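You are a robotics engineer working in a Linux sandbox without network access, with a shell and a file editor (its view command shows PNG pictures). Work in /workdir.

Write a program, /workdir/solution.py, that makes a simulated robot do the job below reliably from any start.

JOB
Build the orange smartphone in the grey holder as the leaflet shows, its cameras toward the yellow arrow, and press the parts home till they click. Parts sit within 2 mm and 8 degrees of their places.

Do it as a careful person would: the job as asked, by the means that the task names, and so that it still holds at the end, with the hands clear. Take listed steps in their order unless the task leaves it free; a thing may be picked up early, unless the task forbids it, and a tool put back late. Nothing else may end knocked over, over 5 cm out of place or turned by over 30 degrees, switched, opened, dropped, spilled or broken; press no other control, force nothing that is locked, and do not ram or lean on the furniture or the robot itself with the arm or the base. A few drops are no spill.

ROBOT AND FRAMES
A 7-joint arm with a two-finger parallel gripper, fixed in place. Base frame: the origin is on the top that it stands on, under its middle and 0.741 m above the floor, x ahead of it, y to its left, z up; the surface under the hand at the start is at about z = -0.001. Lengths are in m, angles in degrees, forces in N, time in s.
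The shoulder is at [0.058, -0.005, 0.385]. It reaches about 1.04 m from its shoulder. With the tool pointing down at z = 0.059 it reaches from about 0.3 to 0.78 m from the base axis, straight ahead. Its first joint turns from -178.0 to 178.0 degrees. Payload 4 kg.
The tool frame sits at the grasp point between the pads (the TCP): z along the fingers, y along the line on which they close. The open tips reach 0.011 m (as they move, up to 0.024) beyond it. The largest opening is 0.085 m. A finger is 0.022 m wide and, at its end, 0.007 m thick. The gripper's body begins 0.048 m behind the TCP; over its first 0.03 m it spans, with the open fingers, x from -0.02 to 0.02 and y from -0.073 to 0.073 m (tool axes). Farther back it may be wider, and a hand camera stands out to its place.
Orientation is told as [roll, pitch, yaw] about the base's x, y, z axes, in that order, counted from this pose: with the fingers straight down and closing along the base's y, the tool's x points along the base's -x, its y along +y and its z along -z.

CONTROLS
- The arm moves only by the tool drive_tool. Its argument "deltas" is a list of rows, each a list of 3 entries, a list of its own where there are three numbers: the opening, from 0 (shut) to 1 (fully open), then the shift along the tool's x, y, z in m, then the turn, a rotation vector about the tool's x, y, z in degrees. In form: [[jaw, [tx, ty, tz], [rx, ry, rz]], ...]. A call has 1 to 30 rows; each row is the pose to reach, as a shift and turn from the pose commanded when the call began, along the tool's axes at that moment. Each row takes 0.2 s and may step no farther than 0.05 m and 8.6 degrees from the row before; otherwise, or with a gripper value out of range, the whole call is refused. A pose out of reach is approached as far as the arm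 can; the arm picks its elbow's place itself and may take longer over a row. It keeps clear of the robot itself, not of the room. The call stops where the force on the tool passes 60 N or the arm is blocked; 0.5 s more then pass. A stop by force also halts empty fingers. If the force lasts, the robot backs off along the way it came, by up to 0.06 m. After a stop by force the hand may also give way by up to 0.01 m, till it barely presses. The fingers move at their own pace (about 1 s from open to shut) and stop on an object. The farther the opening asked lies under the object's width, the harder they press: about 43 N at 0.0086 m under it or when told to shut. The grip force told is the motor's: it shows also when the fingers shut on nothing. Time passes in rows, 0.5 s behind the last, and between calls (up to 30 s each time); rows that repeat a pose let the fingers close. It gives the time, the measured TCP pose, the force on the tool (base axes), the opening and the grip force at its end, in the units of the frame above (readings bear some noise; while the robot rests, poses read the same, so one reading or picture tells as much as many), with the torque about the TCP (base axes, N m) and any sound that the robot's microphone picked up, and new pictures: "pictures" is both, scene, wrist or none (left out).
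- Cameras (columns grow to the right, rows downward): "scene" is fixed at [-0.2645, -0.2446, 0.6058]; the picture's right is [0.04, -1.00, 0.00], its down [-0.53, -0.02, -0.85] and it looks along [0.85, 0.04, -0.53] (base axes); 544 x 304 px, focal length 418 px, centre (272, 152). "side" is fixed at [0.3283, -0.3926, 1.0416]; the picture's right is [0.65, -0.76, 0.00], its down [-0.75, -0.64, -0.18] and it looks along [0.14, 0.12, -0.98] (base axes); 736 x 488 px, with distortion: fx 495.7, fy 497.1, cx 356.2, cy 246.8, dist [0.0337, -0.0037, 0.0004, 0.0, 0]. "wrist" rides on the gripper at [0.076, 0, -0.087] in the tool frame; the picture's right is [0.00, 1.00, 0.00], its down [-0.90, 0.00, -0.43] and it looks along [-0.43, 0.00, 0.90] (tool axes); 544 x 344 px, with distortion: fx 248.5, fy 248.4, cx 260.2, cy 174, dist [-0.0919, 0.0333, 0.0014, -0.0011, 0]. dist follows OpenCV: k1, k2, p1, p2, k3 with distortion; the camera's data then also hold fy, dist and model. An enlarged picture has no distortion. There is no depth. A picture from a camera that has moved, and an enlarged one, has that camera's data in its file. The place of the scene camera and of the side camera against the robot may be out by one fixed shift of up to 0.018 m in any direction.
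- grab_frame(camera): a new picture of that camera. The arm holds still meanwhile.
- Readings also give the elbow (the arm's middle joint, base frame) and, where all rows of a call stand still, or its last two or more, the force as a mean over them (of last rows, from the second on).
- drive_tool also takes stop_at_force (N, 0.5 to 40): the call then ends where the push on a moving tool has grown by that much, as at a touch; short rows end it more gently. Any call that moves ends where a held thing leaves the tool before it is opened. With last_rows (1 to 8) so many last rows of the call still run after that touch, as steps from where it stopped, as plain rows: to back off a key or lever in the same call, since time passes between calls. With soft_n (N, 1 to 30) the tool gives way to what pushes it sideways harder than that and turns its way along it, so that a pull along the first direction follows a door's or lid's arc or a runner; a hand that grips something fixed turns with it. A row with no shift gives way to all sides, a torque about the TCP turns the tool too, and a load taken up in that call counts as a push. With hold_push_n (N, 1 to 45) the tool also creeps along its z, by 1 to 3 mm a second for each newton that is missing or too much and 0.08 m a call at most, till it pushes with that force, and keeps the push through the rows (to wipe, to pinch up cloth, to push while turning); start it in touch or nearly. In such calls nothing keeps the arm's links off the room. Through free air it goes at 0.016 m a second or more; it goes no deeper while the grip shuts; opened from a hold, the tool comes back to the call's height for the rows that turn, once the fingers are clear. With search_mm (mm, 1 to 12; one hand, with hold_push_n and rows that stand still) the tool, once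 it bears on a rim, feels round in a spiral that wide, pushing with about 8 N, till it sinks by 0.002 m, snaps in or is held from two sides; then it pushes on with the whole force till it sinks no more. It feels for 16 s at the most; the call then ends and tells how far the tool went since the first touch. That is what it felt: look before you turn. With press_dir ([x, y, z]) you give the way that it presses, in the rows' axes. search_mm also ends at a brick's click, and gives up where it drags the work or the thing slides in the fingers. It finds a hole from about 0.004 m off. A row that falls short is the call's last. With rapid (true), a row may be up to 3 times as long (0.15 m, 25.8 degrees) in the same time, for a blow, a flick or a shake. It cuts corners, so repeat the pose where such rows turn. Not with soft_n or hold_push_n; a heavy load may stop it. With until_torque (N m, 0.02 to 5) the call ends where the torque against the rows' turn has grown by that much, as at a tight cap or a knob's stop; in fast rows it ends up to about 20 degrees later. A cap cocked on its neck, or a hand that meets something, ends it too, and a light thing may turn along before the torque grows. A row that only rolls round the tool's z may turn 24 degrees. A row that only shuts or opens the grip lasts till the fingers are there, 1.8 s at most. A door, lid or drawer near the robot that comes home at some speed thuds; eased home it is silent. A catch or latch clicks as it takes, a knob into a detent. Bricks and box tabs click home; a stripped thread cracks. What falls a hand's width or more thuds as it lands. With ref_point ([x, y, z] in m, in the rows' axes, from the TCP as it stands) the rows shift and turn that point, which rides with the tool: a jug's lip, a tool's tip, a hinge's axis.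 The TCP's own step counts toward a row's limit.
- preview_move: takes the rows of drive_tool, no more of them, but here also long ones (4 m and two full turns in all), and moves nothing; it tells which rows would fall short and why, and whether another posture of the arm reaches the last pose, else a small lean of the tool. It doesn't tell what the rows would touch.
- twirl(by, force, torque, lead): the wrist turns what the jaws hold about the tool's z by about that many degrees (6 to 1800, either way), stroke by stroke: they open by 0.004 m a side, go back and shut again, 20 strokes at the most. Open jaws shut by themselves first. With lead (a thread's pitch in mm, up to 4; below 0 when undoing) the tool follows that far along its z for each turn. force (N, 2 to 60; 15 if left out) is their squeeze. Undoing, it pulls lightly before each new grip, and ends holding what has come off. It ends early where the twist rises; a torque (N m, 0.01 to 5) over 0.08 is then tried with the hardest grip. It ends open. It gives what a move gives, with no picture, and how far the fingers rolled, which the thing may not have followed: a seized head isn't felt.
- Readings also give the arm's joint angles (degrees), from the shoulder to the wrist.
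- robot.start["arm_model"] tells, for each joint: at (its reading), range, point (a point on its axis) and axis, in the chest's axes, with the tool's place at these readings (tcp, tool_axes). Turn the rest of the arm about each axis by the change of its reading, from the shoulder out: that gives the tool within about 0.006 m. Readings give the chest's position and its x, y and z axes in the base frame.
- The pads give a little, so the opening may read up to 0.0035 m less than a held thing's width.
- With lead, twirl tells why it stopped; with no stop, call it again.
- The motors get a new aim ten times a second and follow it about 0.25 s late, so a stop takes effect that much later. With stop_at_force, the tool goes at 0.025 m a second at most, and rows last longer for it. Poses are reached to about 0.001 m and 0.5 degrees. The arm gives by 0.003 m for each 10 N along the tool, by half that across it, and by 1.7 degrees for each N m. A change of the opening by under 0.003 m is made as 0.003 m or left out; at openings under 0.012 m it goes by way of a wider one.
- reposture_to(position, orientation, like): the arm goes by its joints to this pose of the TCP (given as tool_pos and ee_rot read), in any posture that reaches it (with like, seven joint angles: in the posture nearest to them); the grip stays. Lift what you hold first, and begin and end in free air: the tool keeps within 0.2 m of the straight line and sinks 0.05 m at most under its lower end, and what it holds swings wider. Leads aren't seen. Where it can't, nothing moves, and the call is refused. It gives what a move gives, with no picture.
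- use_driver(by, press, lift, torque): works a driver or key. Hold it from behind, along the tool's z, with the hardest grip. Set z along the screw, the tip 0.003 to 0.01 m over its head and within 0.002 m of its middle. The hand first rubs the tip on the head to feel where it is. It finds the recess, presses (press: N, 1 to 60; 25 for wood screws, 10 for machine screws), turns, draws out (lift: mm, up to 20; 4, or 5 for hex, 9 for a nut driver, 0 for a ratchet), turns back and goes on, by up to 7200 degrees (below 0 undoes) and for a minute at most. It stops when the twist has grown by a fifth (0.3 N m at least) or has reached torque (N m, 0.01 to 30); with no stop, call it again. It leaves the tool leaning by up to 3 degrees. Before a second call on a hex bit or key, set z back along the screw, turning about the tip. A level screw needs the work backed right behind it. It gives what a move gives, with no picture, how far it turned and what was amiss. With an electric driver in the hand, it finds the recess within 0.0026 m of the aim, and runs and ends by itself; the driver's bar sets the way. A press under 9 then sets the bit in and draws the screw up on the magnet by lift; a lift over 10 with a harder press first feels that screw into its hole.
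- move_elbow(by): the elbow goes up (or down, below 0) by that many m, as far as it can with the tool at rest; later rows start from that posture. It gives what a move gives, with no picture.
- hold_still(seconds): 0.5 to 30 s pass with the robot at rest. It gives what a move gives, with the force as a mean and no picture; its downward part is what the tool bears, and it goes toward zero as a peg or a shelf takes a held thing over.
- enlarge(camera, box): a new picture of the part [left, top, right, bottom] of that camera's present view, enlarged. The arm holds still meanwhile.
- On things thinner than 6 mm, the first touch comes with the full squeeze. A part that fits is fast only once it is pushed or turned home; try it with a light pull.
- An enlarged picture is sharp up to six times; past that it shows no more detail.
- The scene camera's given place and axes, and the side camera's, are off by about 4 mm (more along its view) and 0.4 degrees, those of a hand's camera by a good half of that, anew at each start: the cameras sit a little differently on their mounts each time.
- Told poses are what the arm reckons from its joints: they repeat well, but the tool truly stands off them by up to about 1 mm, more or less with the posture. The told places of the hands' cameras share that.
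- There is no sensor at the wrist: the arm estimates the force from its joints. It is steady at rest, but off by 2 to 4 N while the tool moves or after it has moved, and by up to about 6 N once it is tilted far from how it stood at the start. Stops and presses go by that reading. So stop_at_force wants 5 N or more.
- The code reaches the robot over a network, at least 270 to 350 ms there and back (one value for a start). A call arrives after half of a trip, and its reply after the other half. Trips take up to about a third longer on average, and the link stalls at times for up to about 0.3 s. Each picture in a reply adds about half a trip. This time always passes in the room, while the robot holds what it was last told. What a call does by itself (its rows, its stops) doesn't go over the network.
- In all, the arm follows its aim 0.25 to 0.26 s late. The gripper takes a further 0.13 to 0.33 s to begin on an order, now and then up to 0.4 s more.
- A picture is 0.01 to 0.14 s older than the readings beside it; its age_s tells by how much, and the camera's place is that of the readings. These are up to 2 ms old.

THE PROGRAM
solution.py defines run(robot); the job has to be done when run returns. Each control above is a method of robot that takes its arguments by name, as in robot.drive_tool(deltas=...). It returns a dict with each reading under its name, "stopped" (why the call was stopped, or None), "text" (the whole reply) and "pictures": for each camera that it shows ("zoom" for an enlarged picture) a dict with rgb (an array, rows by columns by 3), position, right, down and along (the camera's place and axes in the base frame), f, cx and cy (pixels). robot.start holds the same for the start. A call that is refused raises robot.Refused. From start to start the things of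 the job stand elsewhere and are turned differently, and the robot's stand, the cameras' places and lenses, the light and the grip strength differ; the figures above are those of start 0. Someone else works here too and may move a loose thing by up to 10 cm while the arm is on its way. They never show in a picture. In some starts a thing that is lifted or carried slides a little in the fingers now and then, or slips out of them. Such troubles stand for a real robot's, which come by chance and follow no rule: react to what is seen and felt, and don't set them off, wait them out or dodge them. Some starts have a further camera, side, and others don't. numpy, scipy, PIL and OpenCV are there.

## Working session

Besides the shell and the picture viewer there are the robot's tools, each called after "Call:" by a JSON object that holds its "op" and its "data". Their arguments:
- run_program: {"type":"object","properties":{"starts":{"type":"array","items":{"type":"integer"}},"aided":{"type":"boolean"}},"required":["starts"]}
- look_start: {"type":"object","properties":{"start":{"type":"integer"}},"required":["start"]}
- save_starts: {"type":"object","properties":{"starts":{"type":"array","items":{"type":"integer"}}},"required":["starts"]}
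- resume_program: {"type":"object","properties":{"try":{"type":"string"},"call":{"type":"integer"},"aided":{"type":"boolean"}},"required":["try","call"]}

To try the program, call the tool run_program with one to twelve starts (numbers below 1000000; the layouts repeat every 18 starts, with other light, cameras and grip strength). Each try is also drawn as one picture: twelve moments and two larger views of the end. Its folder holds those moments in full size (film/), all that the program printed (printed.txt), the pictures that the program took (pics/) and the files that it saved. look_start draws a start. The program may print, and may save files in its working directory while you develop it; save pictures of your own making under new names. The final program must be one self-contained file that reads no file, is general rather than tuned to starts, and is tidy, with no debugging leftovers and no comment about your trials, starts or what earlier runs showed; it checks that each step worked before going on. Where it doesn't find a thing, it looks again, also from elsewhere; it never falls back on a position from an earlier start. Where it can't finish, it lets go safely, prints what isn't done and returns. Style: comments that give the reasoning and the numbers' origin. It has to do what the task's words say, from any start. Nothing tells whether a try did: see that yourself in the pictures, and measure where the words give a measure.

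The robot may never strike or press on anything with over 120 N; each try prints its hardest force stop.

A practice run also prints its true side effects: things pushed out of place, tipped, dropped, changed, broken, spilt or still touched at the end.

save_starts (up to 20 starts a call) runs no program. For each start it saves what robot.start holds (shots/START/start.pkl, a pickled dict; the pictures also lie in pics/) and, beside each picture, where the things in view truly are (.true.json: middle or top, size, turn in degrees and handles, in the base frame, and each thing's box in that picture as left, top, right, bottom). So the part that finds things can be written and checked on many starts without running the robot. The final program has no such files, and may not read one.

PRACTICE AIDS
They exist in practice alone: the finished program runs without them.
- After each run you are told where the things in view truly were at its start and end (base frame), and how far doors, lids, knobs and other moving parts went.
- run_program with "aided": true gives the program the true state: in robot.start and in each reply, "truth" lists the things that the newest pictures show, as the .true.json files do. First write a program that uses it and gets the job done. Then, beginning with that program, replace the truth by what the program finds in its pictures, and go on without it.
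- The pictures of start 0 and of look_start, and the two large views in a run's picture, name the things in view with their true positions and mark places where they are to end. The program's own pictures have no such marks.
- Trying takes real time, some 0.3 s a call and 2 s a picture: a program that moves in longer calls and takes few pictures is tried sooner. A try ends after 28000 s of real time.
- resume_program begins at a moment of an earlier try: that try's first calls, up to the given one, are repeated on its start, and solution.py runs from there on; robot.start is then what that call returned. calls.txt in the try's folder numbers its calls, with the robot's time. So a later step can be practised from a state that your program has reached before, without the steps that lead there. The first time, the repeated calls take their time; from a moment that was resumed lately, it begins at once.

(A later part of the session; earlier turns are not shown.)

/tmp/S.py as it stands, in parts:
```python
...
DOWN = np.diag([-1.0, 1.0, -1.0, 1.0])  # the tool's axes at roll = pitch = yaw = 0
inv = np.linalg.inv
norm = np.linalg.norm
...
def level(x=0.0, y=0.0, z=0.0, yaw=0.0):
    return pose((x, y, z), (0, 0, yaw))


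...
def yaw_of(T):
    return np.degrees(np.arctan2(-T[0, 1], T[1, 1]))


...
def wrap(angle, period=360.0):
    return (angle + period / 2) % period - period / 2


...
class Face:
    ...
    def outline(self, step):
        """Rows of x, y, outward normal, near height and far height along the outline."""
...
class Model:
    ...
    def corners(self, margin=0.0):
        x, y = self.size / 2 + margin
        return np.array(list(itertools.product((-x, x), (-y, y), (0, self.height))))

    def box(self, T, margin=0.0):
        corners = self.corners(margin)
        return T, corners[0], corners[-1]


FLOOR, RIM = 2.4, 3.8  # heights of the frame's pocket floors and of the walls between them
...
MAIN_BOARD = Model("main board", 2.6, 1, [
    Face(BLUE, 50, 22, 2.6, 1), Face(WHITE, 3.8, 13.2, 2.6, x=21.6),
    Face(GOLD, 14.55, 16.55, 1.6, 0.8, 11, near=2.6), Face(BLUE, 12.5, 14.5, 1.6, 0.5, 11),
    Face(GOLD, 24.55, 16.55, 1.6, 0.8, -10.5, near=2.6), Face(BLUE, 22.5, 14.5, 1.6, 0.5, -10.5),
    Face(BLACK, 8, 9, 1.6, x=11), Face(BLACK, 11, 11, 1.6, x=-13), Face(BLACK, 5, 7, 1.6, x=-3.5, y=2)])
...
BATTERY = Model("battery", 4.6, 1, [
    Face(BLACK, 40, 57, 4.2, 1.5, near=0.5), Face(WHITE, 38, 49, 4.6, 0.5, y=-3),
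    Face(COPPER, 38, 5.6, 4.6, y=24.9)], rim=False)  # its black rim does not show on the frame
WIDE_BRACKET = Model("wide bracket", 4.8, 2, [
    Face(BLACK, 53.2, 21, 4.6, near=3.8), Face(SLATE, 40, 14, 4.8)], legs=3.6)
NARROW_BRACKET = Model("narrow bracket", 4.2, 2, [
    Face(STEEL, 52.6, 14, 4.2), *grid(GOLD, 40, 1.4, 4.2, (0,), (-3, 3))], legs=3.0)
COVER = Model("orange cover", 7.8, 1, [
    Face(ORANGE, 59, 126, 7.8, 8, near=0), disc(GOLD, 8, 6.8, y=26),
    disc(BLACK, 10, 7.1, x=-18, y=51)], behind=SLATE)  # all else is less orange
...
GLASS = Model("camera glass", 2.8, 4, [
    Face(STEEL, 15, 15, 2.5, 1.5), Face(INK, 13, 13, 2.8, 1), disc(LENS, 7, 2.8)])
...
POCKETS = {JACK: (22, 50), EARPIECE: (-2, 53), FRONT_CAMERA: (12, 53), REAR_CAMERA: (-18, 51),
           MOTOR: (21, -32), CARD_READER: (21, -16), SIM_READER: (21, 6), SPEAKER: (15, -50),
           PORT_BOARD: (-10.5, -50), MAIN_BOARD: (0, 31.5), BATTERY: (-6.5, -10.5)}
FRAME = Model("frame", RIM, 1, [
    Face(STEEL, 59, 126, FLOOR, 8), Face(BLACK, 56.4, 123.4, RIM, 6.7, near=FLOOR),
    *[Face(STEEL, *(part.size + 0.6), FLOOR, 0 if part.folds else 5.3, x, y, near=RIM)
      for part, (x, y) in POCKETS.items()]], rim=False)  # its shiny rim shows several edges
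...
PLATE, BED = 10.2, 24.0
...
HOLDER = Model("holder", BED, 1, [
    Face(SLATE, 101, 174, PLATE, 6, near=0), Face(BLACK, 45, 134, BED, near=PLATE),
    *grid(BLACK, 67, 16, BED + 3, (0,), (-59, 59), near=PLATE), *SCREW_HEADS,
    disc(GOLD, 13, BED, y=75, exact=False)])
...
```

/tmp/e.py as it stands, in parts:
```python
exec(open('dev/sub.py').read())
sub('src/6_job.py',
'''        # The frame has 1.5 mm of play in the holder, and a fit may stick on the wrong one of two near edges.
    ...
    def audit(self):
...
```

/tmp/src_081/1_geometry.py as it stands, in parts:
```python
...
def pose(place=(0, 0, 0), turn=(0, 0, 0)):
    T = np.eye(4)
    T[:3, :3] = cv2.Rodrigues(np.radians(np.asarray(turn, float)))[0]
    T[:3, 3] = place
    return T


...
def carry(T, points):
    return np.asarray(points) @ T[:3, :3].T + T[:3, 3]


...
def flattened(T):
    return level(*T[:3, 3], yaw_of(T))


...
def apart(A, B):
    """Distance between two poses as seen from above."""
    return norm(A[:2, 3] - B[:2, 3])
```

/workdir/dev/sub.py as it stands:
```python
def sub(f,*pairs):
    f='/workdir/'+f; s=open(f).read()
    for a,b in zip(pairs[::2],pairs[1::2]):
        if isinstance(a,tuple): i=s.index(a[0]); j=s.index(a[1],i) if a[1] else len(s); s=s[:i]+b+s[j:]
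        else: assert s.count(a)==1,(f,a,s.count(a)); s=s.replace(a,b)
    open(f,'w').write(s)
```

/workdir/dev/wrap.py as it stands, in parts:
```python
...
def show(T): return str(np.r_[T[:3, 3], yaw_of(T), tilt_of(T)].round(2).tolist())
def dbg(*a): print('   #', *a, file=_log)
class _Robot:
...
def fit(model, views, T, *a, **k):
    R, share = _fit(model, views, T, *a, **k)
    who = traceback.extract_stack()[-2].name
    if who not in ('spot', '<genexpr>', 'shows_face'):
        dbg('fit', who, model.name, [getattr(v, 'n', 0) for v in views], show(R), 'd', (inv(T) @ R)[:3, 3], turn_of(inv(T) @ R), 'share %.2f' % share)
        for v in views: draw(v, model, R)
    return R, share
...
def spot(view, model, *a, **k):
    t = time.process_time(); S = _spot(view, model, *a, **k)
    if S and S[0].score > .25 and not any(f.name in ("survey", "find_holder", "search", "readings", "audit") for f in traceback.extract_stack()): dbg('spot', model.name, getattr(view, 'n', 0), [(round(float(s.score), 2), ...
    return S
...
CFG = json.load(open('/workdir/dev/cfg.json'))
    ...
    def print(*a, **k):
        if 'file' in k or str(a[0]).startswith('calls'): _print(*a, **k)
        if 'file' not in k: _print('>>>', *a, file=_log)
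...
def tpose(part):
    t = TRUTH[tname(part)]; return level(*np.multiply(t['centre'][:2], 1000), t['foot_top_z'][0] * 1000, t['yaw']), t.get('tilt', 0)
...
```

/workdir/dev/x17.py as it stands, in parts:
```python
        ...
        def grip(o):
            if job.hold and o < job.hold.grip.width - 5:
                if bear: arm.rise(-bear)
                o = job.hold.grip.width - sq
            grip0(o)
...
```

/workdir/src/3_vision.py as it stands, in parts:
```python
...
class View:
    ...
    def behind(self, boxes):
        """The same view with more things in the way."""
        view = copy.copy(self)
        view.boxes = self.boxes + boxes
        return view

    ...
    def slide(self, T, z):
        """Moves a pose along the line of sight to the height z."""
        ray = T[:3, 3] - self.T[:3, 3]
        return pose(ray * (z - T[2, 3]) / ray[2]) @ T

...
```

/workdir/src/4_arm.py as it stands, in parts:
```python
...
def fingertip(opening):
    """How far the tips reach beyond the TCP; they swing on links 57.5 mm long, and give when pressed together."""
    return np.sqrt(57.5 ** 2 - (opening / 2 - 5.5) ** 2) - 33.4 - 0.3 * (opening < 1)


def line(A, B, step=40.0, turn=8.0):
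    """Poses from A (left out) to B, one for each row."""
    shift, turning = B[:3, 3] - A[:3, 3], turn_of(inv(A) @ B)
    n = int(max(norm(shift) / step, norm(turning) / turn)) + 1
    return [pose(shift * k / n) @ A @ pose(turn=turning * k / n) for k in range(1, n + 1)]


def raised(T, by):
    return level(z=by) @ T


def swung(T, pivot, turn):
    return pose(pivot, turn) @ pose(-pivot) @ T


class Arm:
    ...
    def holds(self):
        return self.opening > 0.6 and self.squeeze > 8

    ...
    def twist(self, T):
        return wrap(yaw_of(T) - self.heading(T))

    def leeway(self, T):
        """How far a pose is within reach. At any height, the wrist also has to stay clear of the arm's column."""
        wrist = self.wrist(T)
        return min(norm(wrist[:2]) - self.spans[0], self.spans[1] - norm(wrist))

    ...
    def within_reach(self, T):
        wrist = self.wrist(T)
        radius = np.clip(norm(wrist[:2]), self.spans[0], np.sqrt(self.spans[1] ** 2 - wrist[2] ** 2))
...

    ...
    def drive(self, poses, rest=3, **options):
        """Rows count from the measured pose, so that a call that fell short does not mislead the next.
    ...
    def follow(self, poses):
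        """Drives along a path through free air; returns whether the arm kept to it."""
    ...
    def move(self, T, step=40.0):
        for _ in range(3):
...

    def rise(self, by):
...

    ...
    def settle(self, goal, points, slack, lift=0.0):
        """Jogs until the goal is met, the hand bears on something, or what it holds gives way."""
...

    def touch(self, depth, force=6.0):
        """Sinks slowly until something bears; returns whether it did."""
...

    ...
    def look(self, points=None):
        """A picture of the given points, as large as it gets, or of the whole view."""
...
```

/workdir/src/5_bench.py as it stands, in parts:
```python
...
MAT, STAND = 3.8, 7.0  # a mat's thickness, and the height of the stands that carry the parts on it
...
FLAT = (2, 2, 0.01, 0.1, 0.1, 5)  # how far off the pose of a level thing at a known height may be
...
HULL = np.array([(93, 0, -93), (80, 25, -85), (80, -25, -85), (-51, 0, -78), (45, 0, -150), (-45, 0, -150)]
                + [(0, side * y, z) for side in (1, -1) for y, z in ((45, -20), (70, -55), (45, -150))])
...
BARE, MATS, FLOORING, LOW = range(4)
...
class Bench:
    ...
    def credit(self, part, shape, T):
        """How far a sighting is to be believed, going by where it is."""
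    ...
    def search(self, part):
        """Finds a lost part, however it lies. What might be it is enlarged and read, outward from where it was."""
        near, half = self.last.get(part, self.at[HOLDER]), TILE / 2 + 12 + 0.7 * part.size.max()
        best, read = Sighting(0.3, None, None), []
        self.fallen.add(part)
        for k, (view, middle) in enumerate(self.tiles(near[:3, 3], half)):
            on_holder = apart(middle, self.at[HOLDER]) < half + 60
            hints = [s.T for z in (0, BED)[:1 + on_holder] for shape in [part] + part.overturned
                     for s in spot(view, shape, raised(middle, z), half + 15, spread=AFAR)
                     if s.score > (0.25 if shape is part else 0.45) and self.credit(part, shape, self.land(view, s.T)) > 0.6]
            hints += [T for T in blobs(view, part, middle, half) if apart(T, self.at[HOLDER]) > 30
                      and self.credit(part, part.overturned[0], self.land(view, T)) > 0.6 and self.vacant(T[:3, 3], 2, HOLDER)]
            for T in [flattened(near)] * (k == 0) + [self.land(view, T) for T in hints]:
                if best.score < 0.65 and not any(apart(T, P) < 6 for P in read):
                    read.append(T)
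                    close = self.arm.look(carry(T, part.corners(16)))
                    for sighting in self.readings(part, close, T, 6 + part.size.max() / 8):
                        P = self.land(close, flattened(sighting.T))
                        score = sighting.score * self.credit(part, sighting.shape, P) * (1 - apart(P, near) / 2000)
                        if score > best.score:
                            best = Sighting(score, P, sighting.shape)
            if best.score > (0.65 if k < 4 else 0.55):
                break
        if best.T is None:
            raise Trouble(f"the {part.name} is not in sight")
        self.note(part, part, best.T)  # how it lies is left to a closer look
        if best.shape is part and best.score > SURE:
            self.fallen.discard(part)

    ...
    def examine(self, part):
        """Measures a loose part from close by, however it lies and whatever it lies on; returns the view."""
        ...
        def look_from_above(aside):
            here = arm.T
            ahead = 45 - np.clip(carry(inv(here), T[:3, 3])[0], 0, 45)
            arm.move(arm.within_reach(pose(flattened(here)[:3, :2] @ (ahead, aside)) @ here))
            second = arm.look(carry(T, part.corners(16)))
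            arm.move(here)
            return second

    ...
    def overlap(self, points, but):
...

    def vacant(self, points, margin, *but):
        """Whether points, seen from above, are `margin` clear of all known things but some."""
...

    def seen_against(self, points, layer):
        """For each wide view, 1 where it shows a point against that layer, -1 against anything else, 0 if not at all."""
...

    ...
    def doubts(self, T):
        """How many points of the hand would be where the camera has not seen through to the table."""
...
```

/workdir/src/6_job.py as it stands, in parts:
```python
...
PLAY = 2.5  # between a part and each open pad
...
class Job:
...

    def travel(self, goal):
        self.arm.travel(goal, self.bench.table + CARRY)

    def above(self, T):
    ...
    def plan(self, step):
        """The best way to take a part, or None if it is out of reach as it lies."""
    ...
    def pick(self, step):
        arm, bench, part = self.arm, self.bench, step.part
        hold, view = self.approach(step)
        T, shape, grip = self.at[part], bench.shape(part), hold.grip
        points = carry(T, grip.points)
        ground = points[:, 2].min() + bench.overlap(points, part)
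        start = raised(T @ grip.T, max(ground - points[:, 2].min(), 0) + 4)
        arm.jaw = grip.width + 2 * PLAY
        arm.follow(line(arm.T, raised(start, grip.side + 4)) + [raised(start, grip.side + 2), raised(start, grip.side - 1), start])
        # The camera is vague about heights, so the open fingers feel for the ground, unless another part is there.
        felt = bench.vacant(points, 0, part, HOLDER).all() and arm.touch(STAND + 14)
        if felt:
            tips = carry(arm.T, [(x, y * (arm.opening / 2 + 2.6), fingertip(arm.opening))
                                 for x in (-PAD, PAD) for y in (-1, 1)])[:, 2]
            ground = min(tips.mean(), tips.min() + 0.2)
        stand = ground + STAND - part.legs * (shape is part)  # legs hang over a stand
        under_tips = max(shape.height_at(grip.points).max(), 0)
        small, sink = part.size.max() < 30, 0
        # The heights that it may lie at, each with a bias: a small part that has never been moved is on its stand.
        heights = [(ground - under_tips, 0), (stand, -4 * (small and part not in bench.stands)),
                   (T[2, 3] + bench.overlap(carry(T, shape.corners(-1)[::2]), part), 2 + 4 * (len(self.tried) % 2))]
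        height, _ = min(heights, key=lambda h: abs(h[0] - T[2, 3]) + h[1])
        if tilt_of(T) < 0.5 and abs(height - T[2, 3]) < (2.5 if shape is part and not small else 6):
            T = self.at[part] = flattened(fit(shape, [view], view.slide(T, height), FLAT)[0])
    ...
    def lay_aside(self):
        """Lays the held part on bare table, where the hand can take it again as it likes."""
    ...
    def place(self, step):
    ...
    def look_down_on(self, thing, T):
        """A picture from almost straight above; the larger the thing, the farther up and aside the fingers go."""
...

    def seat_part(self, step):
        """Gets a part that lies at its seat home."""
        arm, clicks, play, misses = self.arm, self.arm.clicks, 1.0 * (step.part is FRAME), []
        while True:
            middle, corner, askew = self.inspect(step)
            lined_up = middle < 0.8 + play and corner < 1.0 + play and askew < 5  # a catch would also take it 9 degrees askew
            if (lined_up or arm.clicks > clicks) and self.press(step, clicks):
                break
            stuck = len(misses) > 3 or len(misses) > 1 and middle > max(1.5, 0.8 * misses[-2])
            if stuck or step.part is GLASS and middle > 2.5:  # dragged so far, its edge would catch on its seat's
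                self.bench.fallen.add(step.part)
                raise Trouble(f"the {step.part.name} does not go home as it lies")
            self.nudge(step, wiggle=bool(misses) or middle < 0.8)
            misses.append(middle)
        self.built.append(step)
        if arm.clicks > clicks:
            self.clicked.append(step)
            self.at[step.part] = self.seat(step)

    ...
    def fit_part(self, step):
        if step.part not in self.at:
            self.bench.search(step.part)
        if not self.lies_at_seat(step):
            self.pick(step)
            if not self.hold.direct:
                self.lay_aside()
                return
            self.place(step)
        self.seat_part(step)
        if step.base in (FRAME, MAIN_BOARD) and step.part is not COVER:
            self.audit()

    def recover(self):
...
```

View /tmp/m.png

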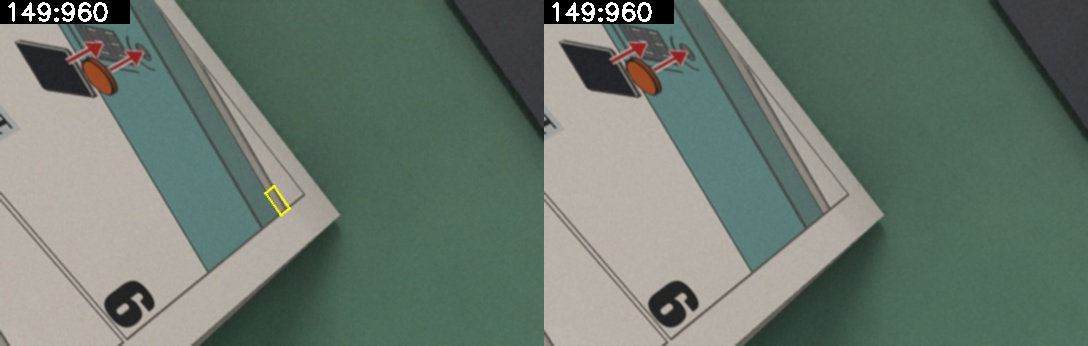

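```bash
cd /workdir && cat >> /tmp/e.py <<'E'
sub('src/6_job.py',
'''        ground = points[:, 2].min() + bench.overlap(points, part)
        start = raised(T @ grip.T, max(ground - points[:, 2].min(), 0) + 4)
        arm.jaw = grip.width + 2 * PLAY
        arm.follow(line(arm.T, raised(start, grip.side + 4)) + [raised(start, grip.side + 2), raised(start, grip.side - 1), start])
        # The camera is vague about heights, so the open fingers feel for the ground, unless another part is there.
        felt = bench.vacant(points, 0, part, HOLDER).all() and arm.touch(STAND + 14)
''',
'''        ground = points[:, 2].min() + bench.overlap(points, part)
        uncovering = part is COVER and self.on_holder(part)
        if uncovering:  # the frame, which is just as wide, is to stay behind and be looked into
            ground, hold.direct = max(ground, self.at[FRAME][2, 3] + RIM), False
        start = raised(T @ grip.T, max(ground - points[:, 2].min(), 0) + 4)
        arm.jaw = grip.width + 2 * PLAY
        over = raised(start, grip.side)
        arm.follow(line(arm.T, raised(over, 4)) + [raised(over, 2), raised(over, -1), start])
        # The camera is vague about heights, so the open fingers feel for the ground, unless another part is there.
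        felt = not uncovering and bench.vacant(points, 0, part, HOLDER).all() and arm.touch(STAND + 14)
''',
'''    def travel(self, goal):
''',
'''    def on_holder(self, part):
        return apart(self.at[part], self.at[HOLDER]) < 70 and self.at[part][2, 3] > self.bench.table + BED - 2

    def travel(self, goal):
''',
'''            self.pick(step)
            if not self.hold.direct:
                self.lay_aside()
                return
            self.place(step)
        self.seat_part(step)
        if step.base in (FRAME, MAIN_BOARD) and step.part is not COVER:
            self.audit()
''',
'''            again = self.on_holder(step.part)
            self.pick(step)
            if not self.hold.direct:
                self.lay_aside()
                if again:  # a loose part may have been in its way
                    self.audit()
                return
            self.place(step)
        self.seat_part(step)
        self.audit()
''',
'''            if stuck or step.part is GLASS and middle > 2.5:  # dragged so far, its edge would catch on its seat's
''',
'''            if stuck or not self.may_drag(step, middle):
''',
'''    def seat_part(self, step):
''',
'''    def may_drag(self, step, way):
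        """Whether a part may be dragged that far to its seat, or had better be lifted."""
        if step.part in (MAIN_BOARD, BATTERY):  # as it slid off a loose neighbour's edge, it would flip that over
            rim = carry(self.at[step.part], step.part.faces[0].outline(2)[:, :3])
            others = set(self.at) - {other.part for other in self.built if other not in self.clicked and other.part in POCKETS}
            return self.bench.vacant(rim, -0.6, *others).all() or self.plan(step) is None
        return step.part is not GLASS or way < 2.5  # the glass's edge would catch on its seat's

    def seat_part(self, step):
''')
sub('src/5_bench.py',
'''                        score = sighting.score * self.credit(part, sighting.shape, P) * (1 - apart(P, near) / 2000)
''',
'''                        score = sighting.score * self.credit(part, sighting.shape, P) * (1 - apart(P, near) / 2000)
                        if apart(P, near) > 150 and self.seen_against(P[None, :3, 3], LOW)[-1, 0] < 0:
                            score *= 0.6  # it may be a drawing on a leaflet that stands in the line of sight
''',
'''            arm.move(arm.within_reach(pose(flattened(here)[:3, :2] @ (ahead, aside)) @ here))
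''',
'''            steps = itertools.product((ahead, 0), (aside, -aside))
            arm.move(min((arm.within_reach(pose(flattened(here)[:3, :2] @ step) @ here) for step in steps), key=self.doubts))
''')
E
python3 /tmp/e.py && dev/build.sh dev dev/x17.py; cat src/1_geometry.py; cat dev/pair7.txt
```

```text
2275 solution.py
"""Builds the orange smartphone in its holder, in the leaflet's order.

Lengths are in mm and angles in degrees; poses are 4 x 4 matrices in the base frame.
"""
import contextlib
import copy
import functools
import itertools
from dataclasses import dataclass

import cv2
import numpy as np
from scipy.ndimage import binary_fill_holes
from scipy.spatial.transform import Rotation


class Trouble(Exception):
    """A step did not work out."""


# ------------------------------------------------------------------ geometry

DOWN = np.diag([-1.0, 1.0, -1.0, 1.0])  # the tool's axes at roll = pitch = yaw = 0
inv = np.linalg.inv
norm = np.linalg.norm


def pose(place=(0, 0, 0), turn=(0, 0, 0)):
    T = np.eye(4)
    T[:3, :3] = cv2.Rodrigues(np.radians(np.asarray(turn, float)))[0]
    T[:3, 3] = place
    return T


def level(x=0.0, y=0.0, z=0.0, yaw=0.0):
    return pose((x, y, z), (0, 0, yaw))


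def carry(T, points):
    return np.asarray(points) @ T[:3, :3].T + T[:3, 3]


def turn_of(T):
    return Rotation.from_matrix(T[:3, :3]).as_rotvec(degrees=True)


def yaw_of(T):
    return np.degrees(np.arctan2(-T[0, 1], T[1, 1]))


def tilt_of(T):
    return np.degrees(np.arccos(min(1.0, abs(T[2, 2]))))


def flattened(T):
    return level(*T[:3, 3], yaw_of(T))


def wrap(angle, period=360.0):
    return (angle + period / 2) % period - period / 2


def apart(A, B):
    """Distance between two poses as seen from above."""
    return norm(A[:2, 3] - B[:2, 3])


wide = WIDE_BRACKET; gap, clear, up = CFG['v'][os.getcwd().split('start')[-1]]
job.look_down_on(wide, job.at[wide])
view, (long, broad) = bench.examine(wide), wide.size / 2
steel, end, side = max((likeness(view, BRACKET_PATCH, job.at[wide] @ level(end * (long + 4), side * 7)), end, side) for end in (1, -1) for side in (1, -1))
corner = level(end * long, side * broad)
hands = [job.at[HOLDER] @ level(yaw=yaw) @ level(end * (67 + clear), -side * 33.5, BED) @ level(end * PAD, -side * 10, 0, 90 - 90 * end) @ DOWN for yaw in (90, -90)]
hand = min(hands, key=lambda H: abs(arm.twist(H)))
way = -np.sign(carry(inv(job.at[HOLDER]), hand[:3, 3])[0]) * job.at[HOLDER][:3, 0]; rim = level(*hand[:3, 3], np.degrees(np.arctan2(-way[0], way[1])))
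def grab(z, gap):
    grip = corner @ level(yaw=end * side * 10) @ level(end * (PAD + gap), -side * 6.5, fingertip(14), 90 - 90 * end) @ DOWN
    arm.jaw = 26
    job.travel(raised(flattened(job.at[wide]) @ grip, 40)); v = bench.examine(wide)
    T = flattened(job.at[wide]); T = flattened(fit(wide, [v], v.slide(T, z + 0.6), FLAT)[0]); T[2, 3] = z + 0.2
    arm.jaw = 19; arm.move(raised(T @ grip, 2)); arm.touch(10); T[2, 3] = arm.T[2, 3] - fingertip(19) + 3.2; dbg('TEST ground', T[2, 3] - z - 0.2); arm.rise(3); arm.settle(T @ grip, HULL[:2] * 0.1, (.3, .3, .3)); arm.grip(16); arm.grip(0); _rel(arm, 'grip %.1f %.0f F %s' % (arm.opening, arm.squeeze, arm.force))
    return inv(arm.T) @ raised(T, 0.4)
held = grab(bench.table + MAT + 3, gap)
arm.rise(20)
hand[2, 3] = bench.table + BED - 0.8 + fingertip(14) + up
job.travel(raised(hand, 10)); arm.drive([arm.T] * 25)
job.travel(hand); arm.settle(hand, HULL[:2] * 0.1, (.25, .25, .25))
v = arm.look(carry(arm.T @ held, wide.corners(20))); s = spot(v, wide, arm.T @ held, 8, 10, HELD)[0]; dbg('TEST', 'seen %.2f' % s.score, 'corner in hand', show(DOWN @ inv(arm.T) @ flattened(s.T) @ corner))
_rel(arm, 'ready F %s' % arm.force)
start = arm.T
for k in range(1, 22):
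    arm.drive([pose(way * 3) @ arm.T], rest=8)
    _rel(arm, 'at %s F %s o %.1f' % (np.round(carry(inv(rim), arm.T[:3, 3]) - carry(inv(rim), start[:3, 3]), 1), np.round(arm.force @ rim[:3, :3]), arm.opening))
    if norm(arm.force) > 47: arm.drive([arm.T] * 27); _rel(arm, 'waited %s' % np.round(arm.force @ rim[:3, :3]))
    if norm(arm.force) > 47 or not arm.holds() or apart(arm.T, start) > 20: break
arm.rise(15); _rel(arm, 'up'); arm.grip(30)
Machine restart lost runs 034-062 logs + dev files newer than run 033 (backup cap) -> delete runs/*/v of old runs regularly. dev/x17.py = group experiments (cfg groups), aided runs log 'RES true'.
```

```bash
cd /workdir
grep -c "may_drag" src/6_job.py; ls runs | grep -E "^07[5-9]|^080|^06[6-9]|^07[0-4]" | head -60; ls runs/080*/ | head -30; python3 - <<'E'
import json,glob
for f in glob.glob('shots/10/pics/*.true.json')+glob.glob('shots/1000/pics/*.true.json'):
    d=json.load(open(f))
    for t in (d if isinstance(d,list) else d.get('things',d)):
        if 'bracket' in str(t): print(f,t if isinstance(t,dict) else (t,d[t]))
E
grep -n "_rel" -A12 dev/wrap.py | head -40; cat dev/pair1.txt dev/pair3.txt | cut -c1-220
```

```text
2
shots/10/pics/000_wrist.true.json {'name': 'wide board bracket', 'centre': [0.334, -0.276, 0.009], 'size': [0.053, 0.021, 0.005], 'yaw': -129.0, 'tilt': 2, 'foot_top_z': [0.006, 0.013]}
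shots/10/pics/000_wrist.true.json {'name': 'narrow antenna bracket', 'centre': [0.34, -0.27, 0.008], 'size': [0.053, 0.014, 0.004], 'yaw': -138.0, 'tilt': 0, 'foot_top_z': [0.006, 0.01]}
shots/10/pics/000_side.true.json {'name': 'wide board bracket', 'centre': [0.334, -0.276, 0.009], 'size': [0.053, 0.021, 0.005], 'yaw': -129.0, 'tilt': 2, 'foot_top_z': [0.006, 0.013], 'box': [423, 133, 451, 151]}
shots/10/pics/000_side.true.json {'name': 'narrow antenna bracket', 'centre': [0.34, -0.27, 0.008], 'size': [0.053, 0.014, 0.004], 'yaw': -138.0, 'tilt': 0, 'foot_top_z': [0.006, 0.01], 'box': [419, 140, 446, 147]}
shots/10/pics/000_scene.true.json {'name': 'wide board bracket', 'centre': [0.334, -0.276, 0.009], 'size': [0.053, 0.021, 0.005], 'yaw': -129.0, 'tilt': 2, 'foot_top_z': [0.006, 0.013], 'box': [262, 122, 278, 134]}
shots/10/pics/000_scene.true.json {'name': 'narrow antenna bracket', 'centre': [0.34, -0.27, 0.008], 'size': [0.053, 0.014, 0.004], 'yaw': -138.0, 'tilt': 0, 'foot_top_z': [0.006, 0.01]}
shots/1000/pics/000_wrist.true.json {'name': 'wide board bracket', 'centre': [0.334, -0.276, 0.009], 'size': [0.053, 0.021, 0.005], 'yaw': -129.0, 'tilt': 2, 'foot_top_z': [0.005, 0.012]}
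shots/1000/pics/000_wrist.true.json {'name': 'narrow antenna bracket', 'centre': [0.34, -0.27, 0.007], 'size': [0.053, 0.014, 0.004], 'yaw': -138.0, 'tilt': 0, 'foot_top_z': [0.005, 0.009]}
shots/1000/pics/000_side.true.json {'name': 'wide board bracket', 'centre': [0.334, -0.276, 0.009], 'size': [0.053, 0.021, 0.005], 'yaw': -129.0, 'tilt': 2, 'foot_top_z': [0.005, 0.012], 'box': [458, 266, 492, 301]}
shots/1000/pics/000_side.true.json {'name': 'narrow antenna bracket', 'centre': [0.34, -0.27, 0.007], 'size': [0.053, 0.014, 0.004], 'yaw': -138.0, 'tilt': 0, 'foot_top_z': [0.005, 0.009], 'box': [459, 263, 478, 297]}
shots/1000/pics/000_scene.true.json {'name': 'wide board bracket', 'centre': [0.334, -0.276, 0.009], 'size': [0.053, 0.021, 0.005], 'yaw': -129.0, 'tilt': 2, 'foot_top_z': [0.005, 0.012], 'box': [240, 115, 254, 128]}
shots/1000/pics/000_scene.true.json {'name': 'narrow antenna bracket', 'centre': [0.34, -0.27, 0.007], 'size': [0.053, 0.014, 0.004], 'yaw': -138.0, 'tilt': 0, 'foot_top_z': [0.005, 0.009]}
W, N = WIDE_BRACKET, NARROW_BRACKET
for p in (W, N): dbg('TEST', p in job.at and show(job.at[p]), {k: v for k, v in TRUTH[tname(p)].items() if k != 'box'})
T = tpose(N)[0]; arm.jaw = OPEN
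for tw in (-135, -45, 45, 135):
    job.travel(arm.within_reach(arm.upright(*T[:2, 3], bench.table + 55, tw) @ level(25)))
    arm.look(carry(T, N.corners(22))); dbg('TEST', _N[0])
wide = WIDE_BRACKET; yend, xw, force, bite = CFG['v'][os.getcwd().split('start')[-1]]
job.look_down_on(wide, job.at[wide])
view, (long, broad) = bench.examine(wide), wide.size / 2
L = sorted((likeness(view, BRACKET_PATCH, job.at[wide] @ level(end * (long + 4), side * 7)), end, side) for end in (1, -1) for side in (1, -1))
steel, end, side = L[-1]; dbg('LIKE', np.round(L, 2).tolist())
grips = [Grip(2 * long, level(yaw=90 * way), -way * side * (broad + PAD - bite), 0, 0.3) for way in (1, -1)]
corners = [job.at[HOLDER] @ level(yaw=yaw) @ level(-end * (yend - long), -side * (xw - broad), BED) for yaw in (90, -90)]
joint = level(end * long, side * 4)
swing = [joint @ level(yaw=end * side * angle) @ inv(joint) for angle in range(0, 121, 5)]
grip, corner = min(itertools.product(grips, corners), key=lambda way: max(abs(arm.twist(T @ way[0].T)) for T in [job.at[wide], *(way[1] @ swing)]))
arm.jaw = OPEN
job.travel(job.above(job.at[wide] @ grip.T))
job.take(Hold(wide, grip, 0), bench.examine(wide)); _rel(arm, 'lifted')
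job.travel(raised(corner @ grip.T, 9))
arm.touch(14 if xw > 0 else 9.5); _rel(arm, 'down %.1f F %s' % ((arm.T @ job.hold.T)[2, 3] - corner[2, 3], arm.force))
if xw < 0: arm.rise(1.1)
start, angle = arm.T @ inv(grip.T), 0
for k in range(130):
    if norm(arm.force[:2]) < force: angle += 2
    arm.drive(line(arm.T, start @ joint @ level(yaw=end * side * angle) @ inv(joint) @ grip.T), rest=5, stop_at_force=31)
    if k % 10 == 9 or arm.stopped or angle > 124: _rel(arm, 'a %d F %s %s' % (angle, arm.force, (arm.stopped or '')[17:40]))
    if arm.stopped or angle > 124: break
job.let_go()ls: cannot access 'runs/080*/': No such file or directory
```

```bash
cd /workdir && for k in 2 4 6; do echo "--- $k"; cut -c1-200 dev/pair$k.txt; done; grep -rn "def _rel" -A6 dev | cut -c1-250 | head; ls /tmp/mj 2>/dev/null; grep -n "def tpose" -A8 dev/wrap.py | cut -c1-200
```

```text
--- 2
W, N = WIDE_BRACKET, NARROW_BRACKET
def rel(tag):
    arm.look(carry(tpose(N)[0], N.corners(25)))
    dbg('TEST', _N[0], tag, 'o %.1f %.0fN' % (arm.opening, arm.squeeze), 'rel', show(inv(tpose(W)[0]) @ tpose(N)[0]), 'W', show(tpose(W)[0]), tpose(W)[1], tpose(N)[1])
arm.jaw = OPEN
job.travel(arm.upright(*job.at[W][:2, 3], bench.table + CARRY)); bench.examine(W); rel('start')
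T = flattened(job.at[W]); d = inv(tpose(W)[0]) @ tpose(N)[0]
off = (tpose(N)[0] - tpose(W)[0])[:3, 3]; off[2] = 0
M = pose(off / 2) @ T
H = min((level(*M[:2, 3], bench.table + MAT + 2 + fingertip(62), yaw_of(T) + y) @ DOWN for y in (90, -90)), key=lambda H: abs(arm.twist(H)))
arm.jaw = 72
job.travel(raised(H, 15)); arm.move(H); rel('around')
for k in range(3):
    arm.grip(45); rel('squeezed')
    arm.drive([arm.T] * 25); rel('held')
    arm.grip(68); rel('open')
arm.grip(45); arm.rise(30); rel('lifted')
arm.rise(-29); arm.grip(72); arm.rise(40); rel('end')
--- 4
wide = WIDE_BRACKET; gap, way = CFG['v'][os.getcwd().split('start')[-1]]
job.look_down_on(wide, job.at[wide])
view, (long, broad) = bench.examine(wide), wide.size / 2
steel, end, side = max((likeness(view, BRACKET_PATCH, job.at[wide] @ level(end * (long + 4), side * 7)), end, side) for end in (1, -1) for side in (1, -1))
T = flattened(job.at[wide]); T[2, 3] = bench.table + MAT + 4
grips = [level(end * (long + PAD + gap), side * 4.5, fingertip(14) - 2, yaw) @ DOWN for yaw in (0, 180)]
# the wide bracket's far end overlaps the crossbar's side by 6 mm
s = side * way
wall = job.at[HOLDER] @ level(yaw=-90 * end) @ level(end * (67 + long - 6), -s * (33.5 + broad + 1), PLATE + 4)
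grip = min(grips, key=lambda g: max(abs(arm.twist(P @ g)) for P in (T, wall, wall @ level(yaw=-end * s * 60), wall @ level(yaw=-end * s * 120))))
arm.jaw = 26
job.travel(raised(T @ grip, 12)); arm.move(T @ grip); arm.settle(T @ grip, HULL[:2] * 0.1, (.4, .4, .4)); arm.grip(16); arm.grip(0); _rel(arm, 'grip %.1f %.0f' % (arm.opening, arm.squeeze))
arm.rise(20); _rel(arm, 'lifted')
held = inv(arm.T) @ tpose(wide)[0]
job.travel(raised(wall @ level(0, -2 * s), 20) @ inv(held)); _rel(arm, 'there'); held = inv(arm.T) @ tpose(wide)[0]
arm.move(wall @ level(0, -2 * s) @ inv(held)); _rel(arm, 'down')
joint = level(end * long, 0)
for k in range(9):
    held = inv(arm.T) @ tpose(wide)[0]
    goal = wall @ joint @ level(yaw=-end * s * 18) @ inv(joint) @ inv(held); goal[2, 3] = arm.T[2, 3]
    arm.drive(line(arm.T, goal, 3, 3), stop_at_force=31); _rel(arm, 'k %d F %s o %.1f %s' % (k, arm.force, arm.opening, (arm.stopped or '')[17:40]))
    if arm.stopped or not arm.holds() or tpose(wide)[1] > 12: break
--- 6
wide = WIDE_BRACKET; bite, across, force = CFG['v'][os.getcwd().split('start')[-1]]
job.look_down_on(wide, job.at[wide])
view, (long, broad) = bench.examine(wide), wide.size / 2
steel, end, side = max((likeness(view, BRACKET_PATCH, job.at[wide] @ level(end * (long + 4), side * 7)), end, side) for end in (1, -1) for side in (1, -1))
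grips = [Grip(2 * long, level(yaw=90 * way), -way * side * (broad + PAD - bite), 0, 0.3) for way in (1, -1)]
# wide's +x*(-end) points along the holder's +y
H = job.at[HOLDER] @ level(yaw=-90 * end)
rim = H @ level(-end * (69 + long), -side * (32 + across), BED + 3.9)
grip = min(grips, key=lambda g: max(abs(arm.twist(T @ g.T)) for T in (job.at[wide], rim)))
arm.jaw = OPEN
job.travel(job.above(job.at[wide] @ grip.T))
job.take(Hold(wide, grip, 0), bench.examine(wide)); _rel(arm, 'lifted')
job.travel(raised(rim @ grip.T, 6)); _rel(arm, 'over')
for k in range(14):
    arm.drive([raised(arm.T, -2)] , rest=5)
    h = (arm.T @ job.hold.T)[2, 3] - rim[2, 3]
    if h < 1: _rel(arm, 'h %.1f F %s' % (h, arm.force))
    if arm.force[2] > force: break
arm.rise(35); _rel(arm, 'up')
def arc(a): return H @ level(-end * (-67 + long - 42 * np.cos(np.radians(a))), 0, BED - 9 + 42 * np.sin(np.radians(a))) @ grip.T
job.travel(arc(25) @ pose(carry(inv(grip.T), (end * 8, 0, 0)) - carry(inv(grip.T), (0, 0, 0)))); _rel(arm, 'behind')
for a in range(35, 120, 10):
    arm.drive(line(arm.T, arc(a), 2), stop_at_force=20); _rel(arm, 'a %d F %s %s' % (a, arm.force, (arm.stopped or '')[17:40]))
    if arm.stopped: break
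job.let_go()
m.py
153:def tpose(part):
154-    t = TRUTH[tname(part)]; return level(*np.multiply(t['centre'][:2], 1000), t['foot_top_z'][0] * 1000, t['yaw']), t.get('tilt', 0)
155-def tdev(step):
156-    F = tpose(FRAME)[0]; S = step.seat if step.base is FRAME else next(x for x in _ALL if x.part is step.base).seat @ step.seat
157-    T, tilt = tpose(step.part); d = inv(F @ S) @ T
158-    return round(float(norm(d[:2, 3])), 1), round(float(d[2, 3]), 1), round(float(wrap(yaw_of(d), 360 / step.part.folds))) if step.part.folds else 0, tilt
159-def watch(things):
160-    if not _JOB or not tname(FRAME): return
161-    names = {t['name'] for t in things}
```

```bash
cd /workdir && rm -rf runs/082*/{state,pics,v} runs/086*/{state,pics,v} runs/088*/{state,pics} && grep -n "only" dev/wrap.py | cut -c1-200; cat > dev/pair8.txt <<'E'
wide, narrow = WIDE_BRACKET, NARROW_BRACKET; angle, turn, gx = CFG['v'][os.getcwd().split('start')[-1]]
def rel(tag):
    arm.look(carry(tpose(narrow)[0], narrow.corners(35)))
    dbg('TEST', _N[0], tag, 'o %.1f %.0fN' % (arm.opening, arm.squeeze), 'rel', show(inv(tpose(wide)[0]) @ tpose(narrow)[0]), 'inhand', show(inv(flattened(arm.T)) @ tpose(wide)[0]), tpose(wide)[1], tpose(narrow)[1])
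dbg('TEST', wide in job.at, narrow in job.at)
job.look_down_on(wide, job.at[wide])
view = bench.examine(wide); W = job.at[wide]
ss = spot(view.behind([wide.box(W, 0.3)]), narrow, raised(flattened(W), -0.3), 20, 25, FLAT)
dbg('TEST wide', show(W), [(round(s.score, 2), show(inv(flattened(W)) @ s.T)) for s in ss[:4]])
R = inv(tpose(wide)[0]) @ tpose(narrow)[0]
if abs(wrap(yaw_of(W) - yaw_of(tpose(wide)[0]))) > 90: R = level(yaw=180) @ R @ level(yaw=180)
end = np.sign(R[0, 3]); side = np.sign(carry(R, (end * 26, 0, 0))[1]); dbg('TEST true', show(R), end, side)
grips = [level(-end * gx, 0, fingertip(21) - 1.5, yaw) @ DOWN for yaw in (0, 180)]
# the narrow bracket's end 3 mm inside the side wall
hooks = [job.at[HOLDER] @ level(yaw=yaw) @ level(-end * (27.5 + 26.3), -side * (64 - 8.5), BED + 1) @ inv(level(*R[:2, 3], 0, yaw_of(R))) for yaw in (0, 180)]
grip, hook = min(itertools.product(grips, hooks), key=lambda w: max(abs(arm.twist(T @ w[0])) for T in (W, w[1])) + 30 * bench.doubts(w[1] @ level(-end * 40, -side * 30) @ w[0]) + 999 * (arm.leeway(w[1] @ level(-end * 45, -side * 45) @ w[0]) < 5))
arm.jaw = 45
job.travel(job.above(flattened(W) @ grip)); v = bench.examine(wide); T = flattened(job.at[wide])
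T = flattened(fit(wide, [v], v.slide(T, bench.table + MAT + STAND - 2.6), FLAT)[0])
arm.jaw = 28; arm.move(raised(T @ grip, 4)); arm.touch(12); arm.rise(3.5); arm.grip(23); arm.grip(0); rel('gripped')
arm.rise(30); rel('lifted')
job.travel(raised(hook @ grip, 8)); arm.settle(raised(hook @ grip, 6), HULL[:2] * 0.1, (.4, .4, .8)); rel('over')
arm.touch(12); rel('down %.1f' % (arm.T - hook @ grip)[2, 3])
start = arm.T; Nn = hook @ R; way = Nn[:3, :2] @ (-end * np.cos(np.radians(angle)), -side * np.sin(np.radians(angle)))
joint = hook @ level(end * 26, side * 6); stalls = 0; last = -9
for k in range(70):
    gone = (arm.T - start)[:3, 3] @ way
    move = way * (3 if norm(arm.force) < 42 else 1.5) + (0, 0, np.clip(start[2, 3] - arm.T[2, 3] + (arm.force[2] - 4) / 8, -1.5, 1.5))
    arm.drive([swung(pose(move) @ arm.T, carry(arm.T @ inv(grip), (end * 26, side * 6, 0)), (0, 0, end * side * turn * (norm(arm.force) < 42 and gone > 5)))], rest=3)
    if gone > last + 5 or k % 5 == 4: rel('gone %.1f z %.1f F %s' % (gone, (arm.T - start)[2, 3], np.round(arm.force @ Nn[:3, :3]))); last = gone
    while norm(arm.force) > 52 and stalls < 6: arm.drive([arm.T] * 27); stalls += 1; rel('waited %s' % np.round(arm.force @ Nn[:3, :3]))
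    if norm(arm.force) > 52 or not arm.holds() or gone > 12 and norm(arm.force) < 8: break
rel('end'); arm.drive(line(arm.T, pose(arm.force * 0.15) @ arm.T)); arm.rise(15); rel('up'); arm.grip(30)
E
cat > dev/cfg.json <<'E'
{"tries":16,"real":900,"calls":500,"only":["frame","wide"],"groups":{"10":["code","pair8.txt"],"28":["code","pair8.txt"],"46":["code","pair8.txt"]},"v":{"10":[35,0,12],"28":[10,0,16],"46":[50,0,5]}}
E
```

```text
117:    if CFG.get('only'): STEPS[:] = [x for x in STEPS if any(k in x.part.name for k in CFG['only'])]
148:# truth watch (aided runs only)
```

Call:
{"op": "run_program", "data": {"starts": [10,28,46], "aided": true}}

```text
start 10: the program ran to its end; ended at 129 s after 85 calls; force stops 0; side effects: none; picture: runs/089_start10/film.png
truly, at the start (base frame, m): small phone frame middle [0.422, 0.079, 0.011], turned -144.0 degrees; phone earpiece middle [0.552, -0.049, 0.011], turned -144.0 degrees; headphone jack middle [0.625, 0.004, 0.011], turned -144.0 degrees; sim reader middle [0.514, 0.078, 0.011], turned -144.0 degrees; memory card reader middle [0.551, 0.105, 0.011], turned -144.0 degrees; vibration motor middle [0.482, 0.123, 0.011], turned -144.0 degrees; phone loudspeaker middle [0.256, -0.144, 0.011], turned -138.0 degrees; rear camera middle [0.515, -0.076, 0.012], turned -144.0 degrees; front camera middle [0.59, -0.022, 0.011], turned -144.0 degrees; small main board middle [0.494, -0.017, 0.01], turned -144.0 degrees; large shield middle [0.551, 0.025, 0.011], turned -144.0 degrees; small shield middle [0.591, 0.054, 0.011], turned -144.0 degrees; charging port board middle [0.483, 0.186, 0.011], turned -144.0 degrees; small phone battery middle [0.201, -0.093, 0.011], turned -138.0 degrees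; wide board bracket middle [0.334, -0.276, 0.009], turned -129.0 degrees; narrow antenna bracket middle [0.34, -0.27, 0.008], turned -138.0 degrees
truly, at the end (base frame, m): small phone frame middle [0.422, 0.079, 0.011], turned -144.0 degrees; phone earpiece middle [0.552, -0.049, 0.011], turned -144.0 degrees; headphone jack middle [0.625, 0.004, 0.011], turned -144.0 degrees; sim reader middle [0.514, 0.078, 0.011], turned -144.0 degrees; memory card reader middle [0.551, 0.105, 0.011], turned -144.0 degrees; vibration motor middle [0.482, 0.123, 0.011], turned -144.0 degrees; phone loudspeaker middle [0.256, -0.144, 0.011], turned -138.0 degrees; rear camera middle [0.515, -0.076, 0.012], turned -144.0 degrees; front camera middle [0.59, -0.022, 0.011], turned -144.0 degrees; small main board middle [0.494, -0.017, 0.01], turned -144.0 degrees; large shield middle [0.551, 0.025, 0.011], turned -144.0 degrees; small shield middle [0.591, 0.054, 0.011], turned -144.0 degrees; charging port board middle [0.483, 0.186, 0.011], turned -144.0 degrees; small phone battery middle [0.201, -0.093, 0.011], turned -138.0 degrees; wide board bracket middle [0.479, -0.076, 0.008], turned 53.0 degrees; narrow antenna bracket middle [0.469, -0.087, 0.008], turned 44.0 degrees
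calls 85 real 91 cpu 8

start 28: the program ran to its end; ended at 127 s after 84 calls; force stops 0; side effects: none; picture: runs/089_start28/film.png
truly, at the start (base frame, m): small phone frame middle [0.422, 0.079, 0.009], turned -144.0 degrees; phone earpiece middle [0.552, -0.049, 0.009], turned -144.0 degrees; headphone jack middle [0.625, 0.004, 0.009], turned -144.0 degrees; sim reader middle [0.514, 0.078, 0.009], turned -144.0 degrees; memory card reader middle [0.551, 0.105, 0.009], turned -144.0 degrees; vibration motor middle [0.482, 0.123, 0.009], turned -144.0 degrees; phone loudspeaker middle [0.256, -0.144, 0.009], turned -138.0 degrees; rear camera middle [0.515, -0.076, 0.01], turned -144.0 degrees; front camera middle [0.59, -0.022, 0.009], turned -144.0 degrees; small main board middle [0.494, -0.017, 0.008], turned -144.0 degrees; large shield middle [0.551, 0.025, 0.008], turned -144.0 degrees; small shield middle [0.591, 0.054, 0.008], turned -144.0 degrees; charging port board middle [0.483, 0.186, 0.009], turned -144.0 degrees; small phone battery middle [0.201, -0.093, 0.009], turned -138.0 degrees; wide board bracket middle [0.334, -0.276, 0.007], turned -129.0 degrees; narrow antenna bracket middle [0.34, -0.27, 0.006], turned -138.0 degrees
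truly, at the end (base frame, m): small phone frame middle [0.422, 0.079, 0.009], turned -144.0 degrees; phone earpiece middle [0.552, -0.049, 0.009], turned -144.0 degrees; headphone jack middle [0.625, 0.004, 0.009], turned -144.0 degrees; sim reader middle [0.514, 0.078, 0.009], turned -144.0 degrees; memory card reader middle [0.551, 0.105, 0.009], turned -144.0 degrees; vibration motor middle [0.482, 0.123, 0.009], turned -144.0 degrees; phone loudspeaker middle [0.256, -0.144, 0.009], turned -138.0 degrees; rear camera middle [0.515, -0.076, 0.01], turned -144.0 degrees; front camera middle [0.59, -0.022, 0.009], turned -144.0 degrees; small main board middle [0.494, -0.017, 0.008], turned -144.0 degrees; large shield middle [0.551, 0.025, 0.008], turned -144.0 degrees; small shield middle [0.591, 0.054, 0.008], turned -144.0 degrees; charging port board middle [0.483, 0.186, 0.009], turned -144.0 degrees; small phone battery middle [0.201, -0.093, 0.009], turned -138.0 degrees; wide board bracket middle [0.476, -0.071, 0.005], turned 54.0 degrees; narrow antenna bracket middle [0.466, -0.081, 0.005], turned 44.0 degrees
calls 84 real 92 cpu 8

start 46: the program ran to its end; ended at 122 s after 77 calls; force stops 0; side effects: none; picture: runs/089_start46/film.png
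truly, at the start (base frame, m): small phone frame middle [0.422, 0.079, 0.006], turned -144.0 degrees; phone earpiece middle [0.552, -0.049, 0.005], turned -144.0 degrees; headphone jack middle [0.625, 0.004, 0.006], turned -144.0 degrees; sim reader middle [0.514, 0.078, 0.005], turned -144.0 degrees; memory card reader middle [0.551, 0.105, 0.005], turned -144.0 degrees; vibration motor middle [0.482, 0.123, 0.005], turned -144.0 degrees; phone loudspeaker middle [0.256, -0.144, 0.006], turned -138.0 degrees; rear camera middle [0.515, -0.076, 0.006], turned -144.0 degrees; front camera middle [0.59, -0.022, 0.006], turned -144.0 degrees; small main board middle [0.494, -0.017, 0.005], turned -144.0 degrees; large shield middle [0.551, 0.025, 0.005], turned -144.0 degrees; small shield middle [0.591, 0.054, 0.005], turned -144.0 degrees; charging port board middle [0.483, 0.186, 0.006], turned -144.0 degrees; small phone battery middle [0.201, -0.093, 0.006], turned -138.0 degrees; wide board bracket middle [0.334, -0.276, 0.004], turned -129.0 degrees; narrow antenna bracket middle [0.34, -0.27, 0.003], turned -138.0 degrees
truly, at the end (base frame, m): small phone frame middle [0.422, 0.079, 0.006], turned -144.0 degrees; phone earpiece middle [0.552, -0.049, 0.005], turned -144.0 degrees; headphone jack middle [0.625, 0.004, 0.006], turned -144.0 degrees; sim reader middle [0.514, 0.078, 0.005], turned -144.0 degrees; memory card reader middle [0.551, 0.105, 0.005], turned -144.0 degrees; vibration motor middle [0.482, 0.123, 0.005], turned -144.0 degrees; phone loudspeaker middle [0.256, -0.144, 0.006], turned -138.0 degrees; rear camera middle [0.515, -0.076, 0.006], turned -144.0 degrees; front camera middle [0.59, -0.022, 0.006], turned -144.0 degrees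; small main board middle [0.494, -0.017, 0.005], turned -144.0 degrees; large shield middle [0.551, 0.025, 0.005], turned -144.0 degrees; small shield middle [0.591, 0.054, 0.005], turned -144.0 degrees; charging port board middle [0.483, 0.186, 0.006], turned -144.0 degrees; small phone battery middle [0.201, -0.093, 0.006], turned -138.0 degrees; wide board bracket middle [0.478, -0.083, 0.002], turned 54.0 degrees; narrow antenna bracket middle [0.469, -0.092, 0.003], turned 45.0 degrees
calls 77 real 85 cpu 8
```

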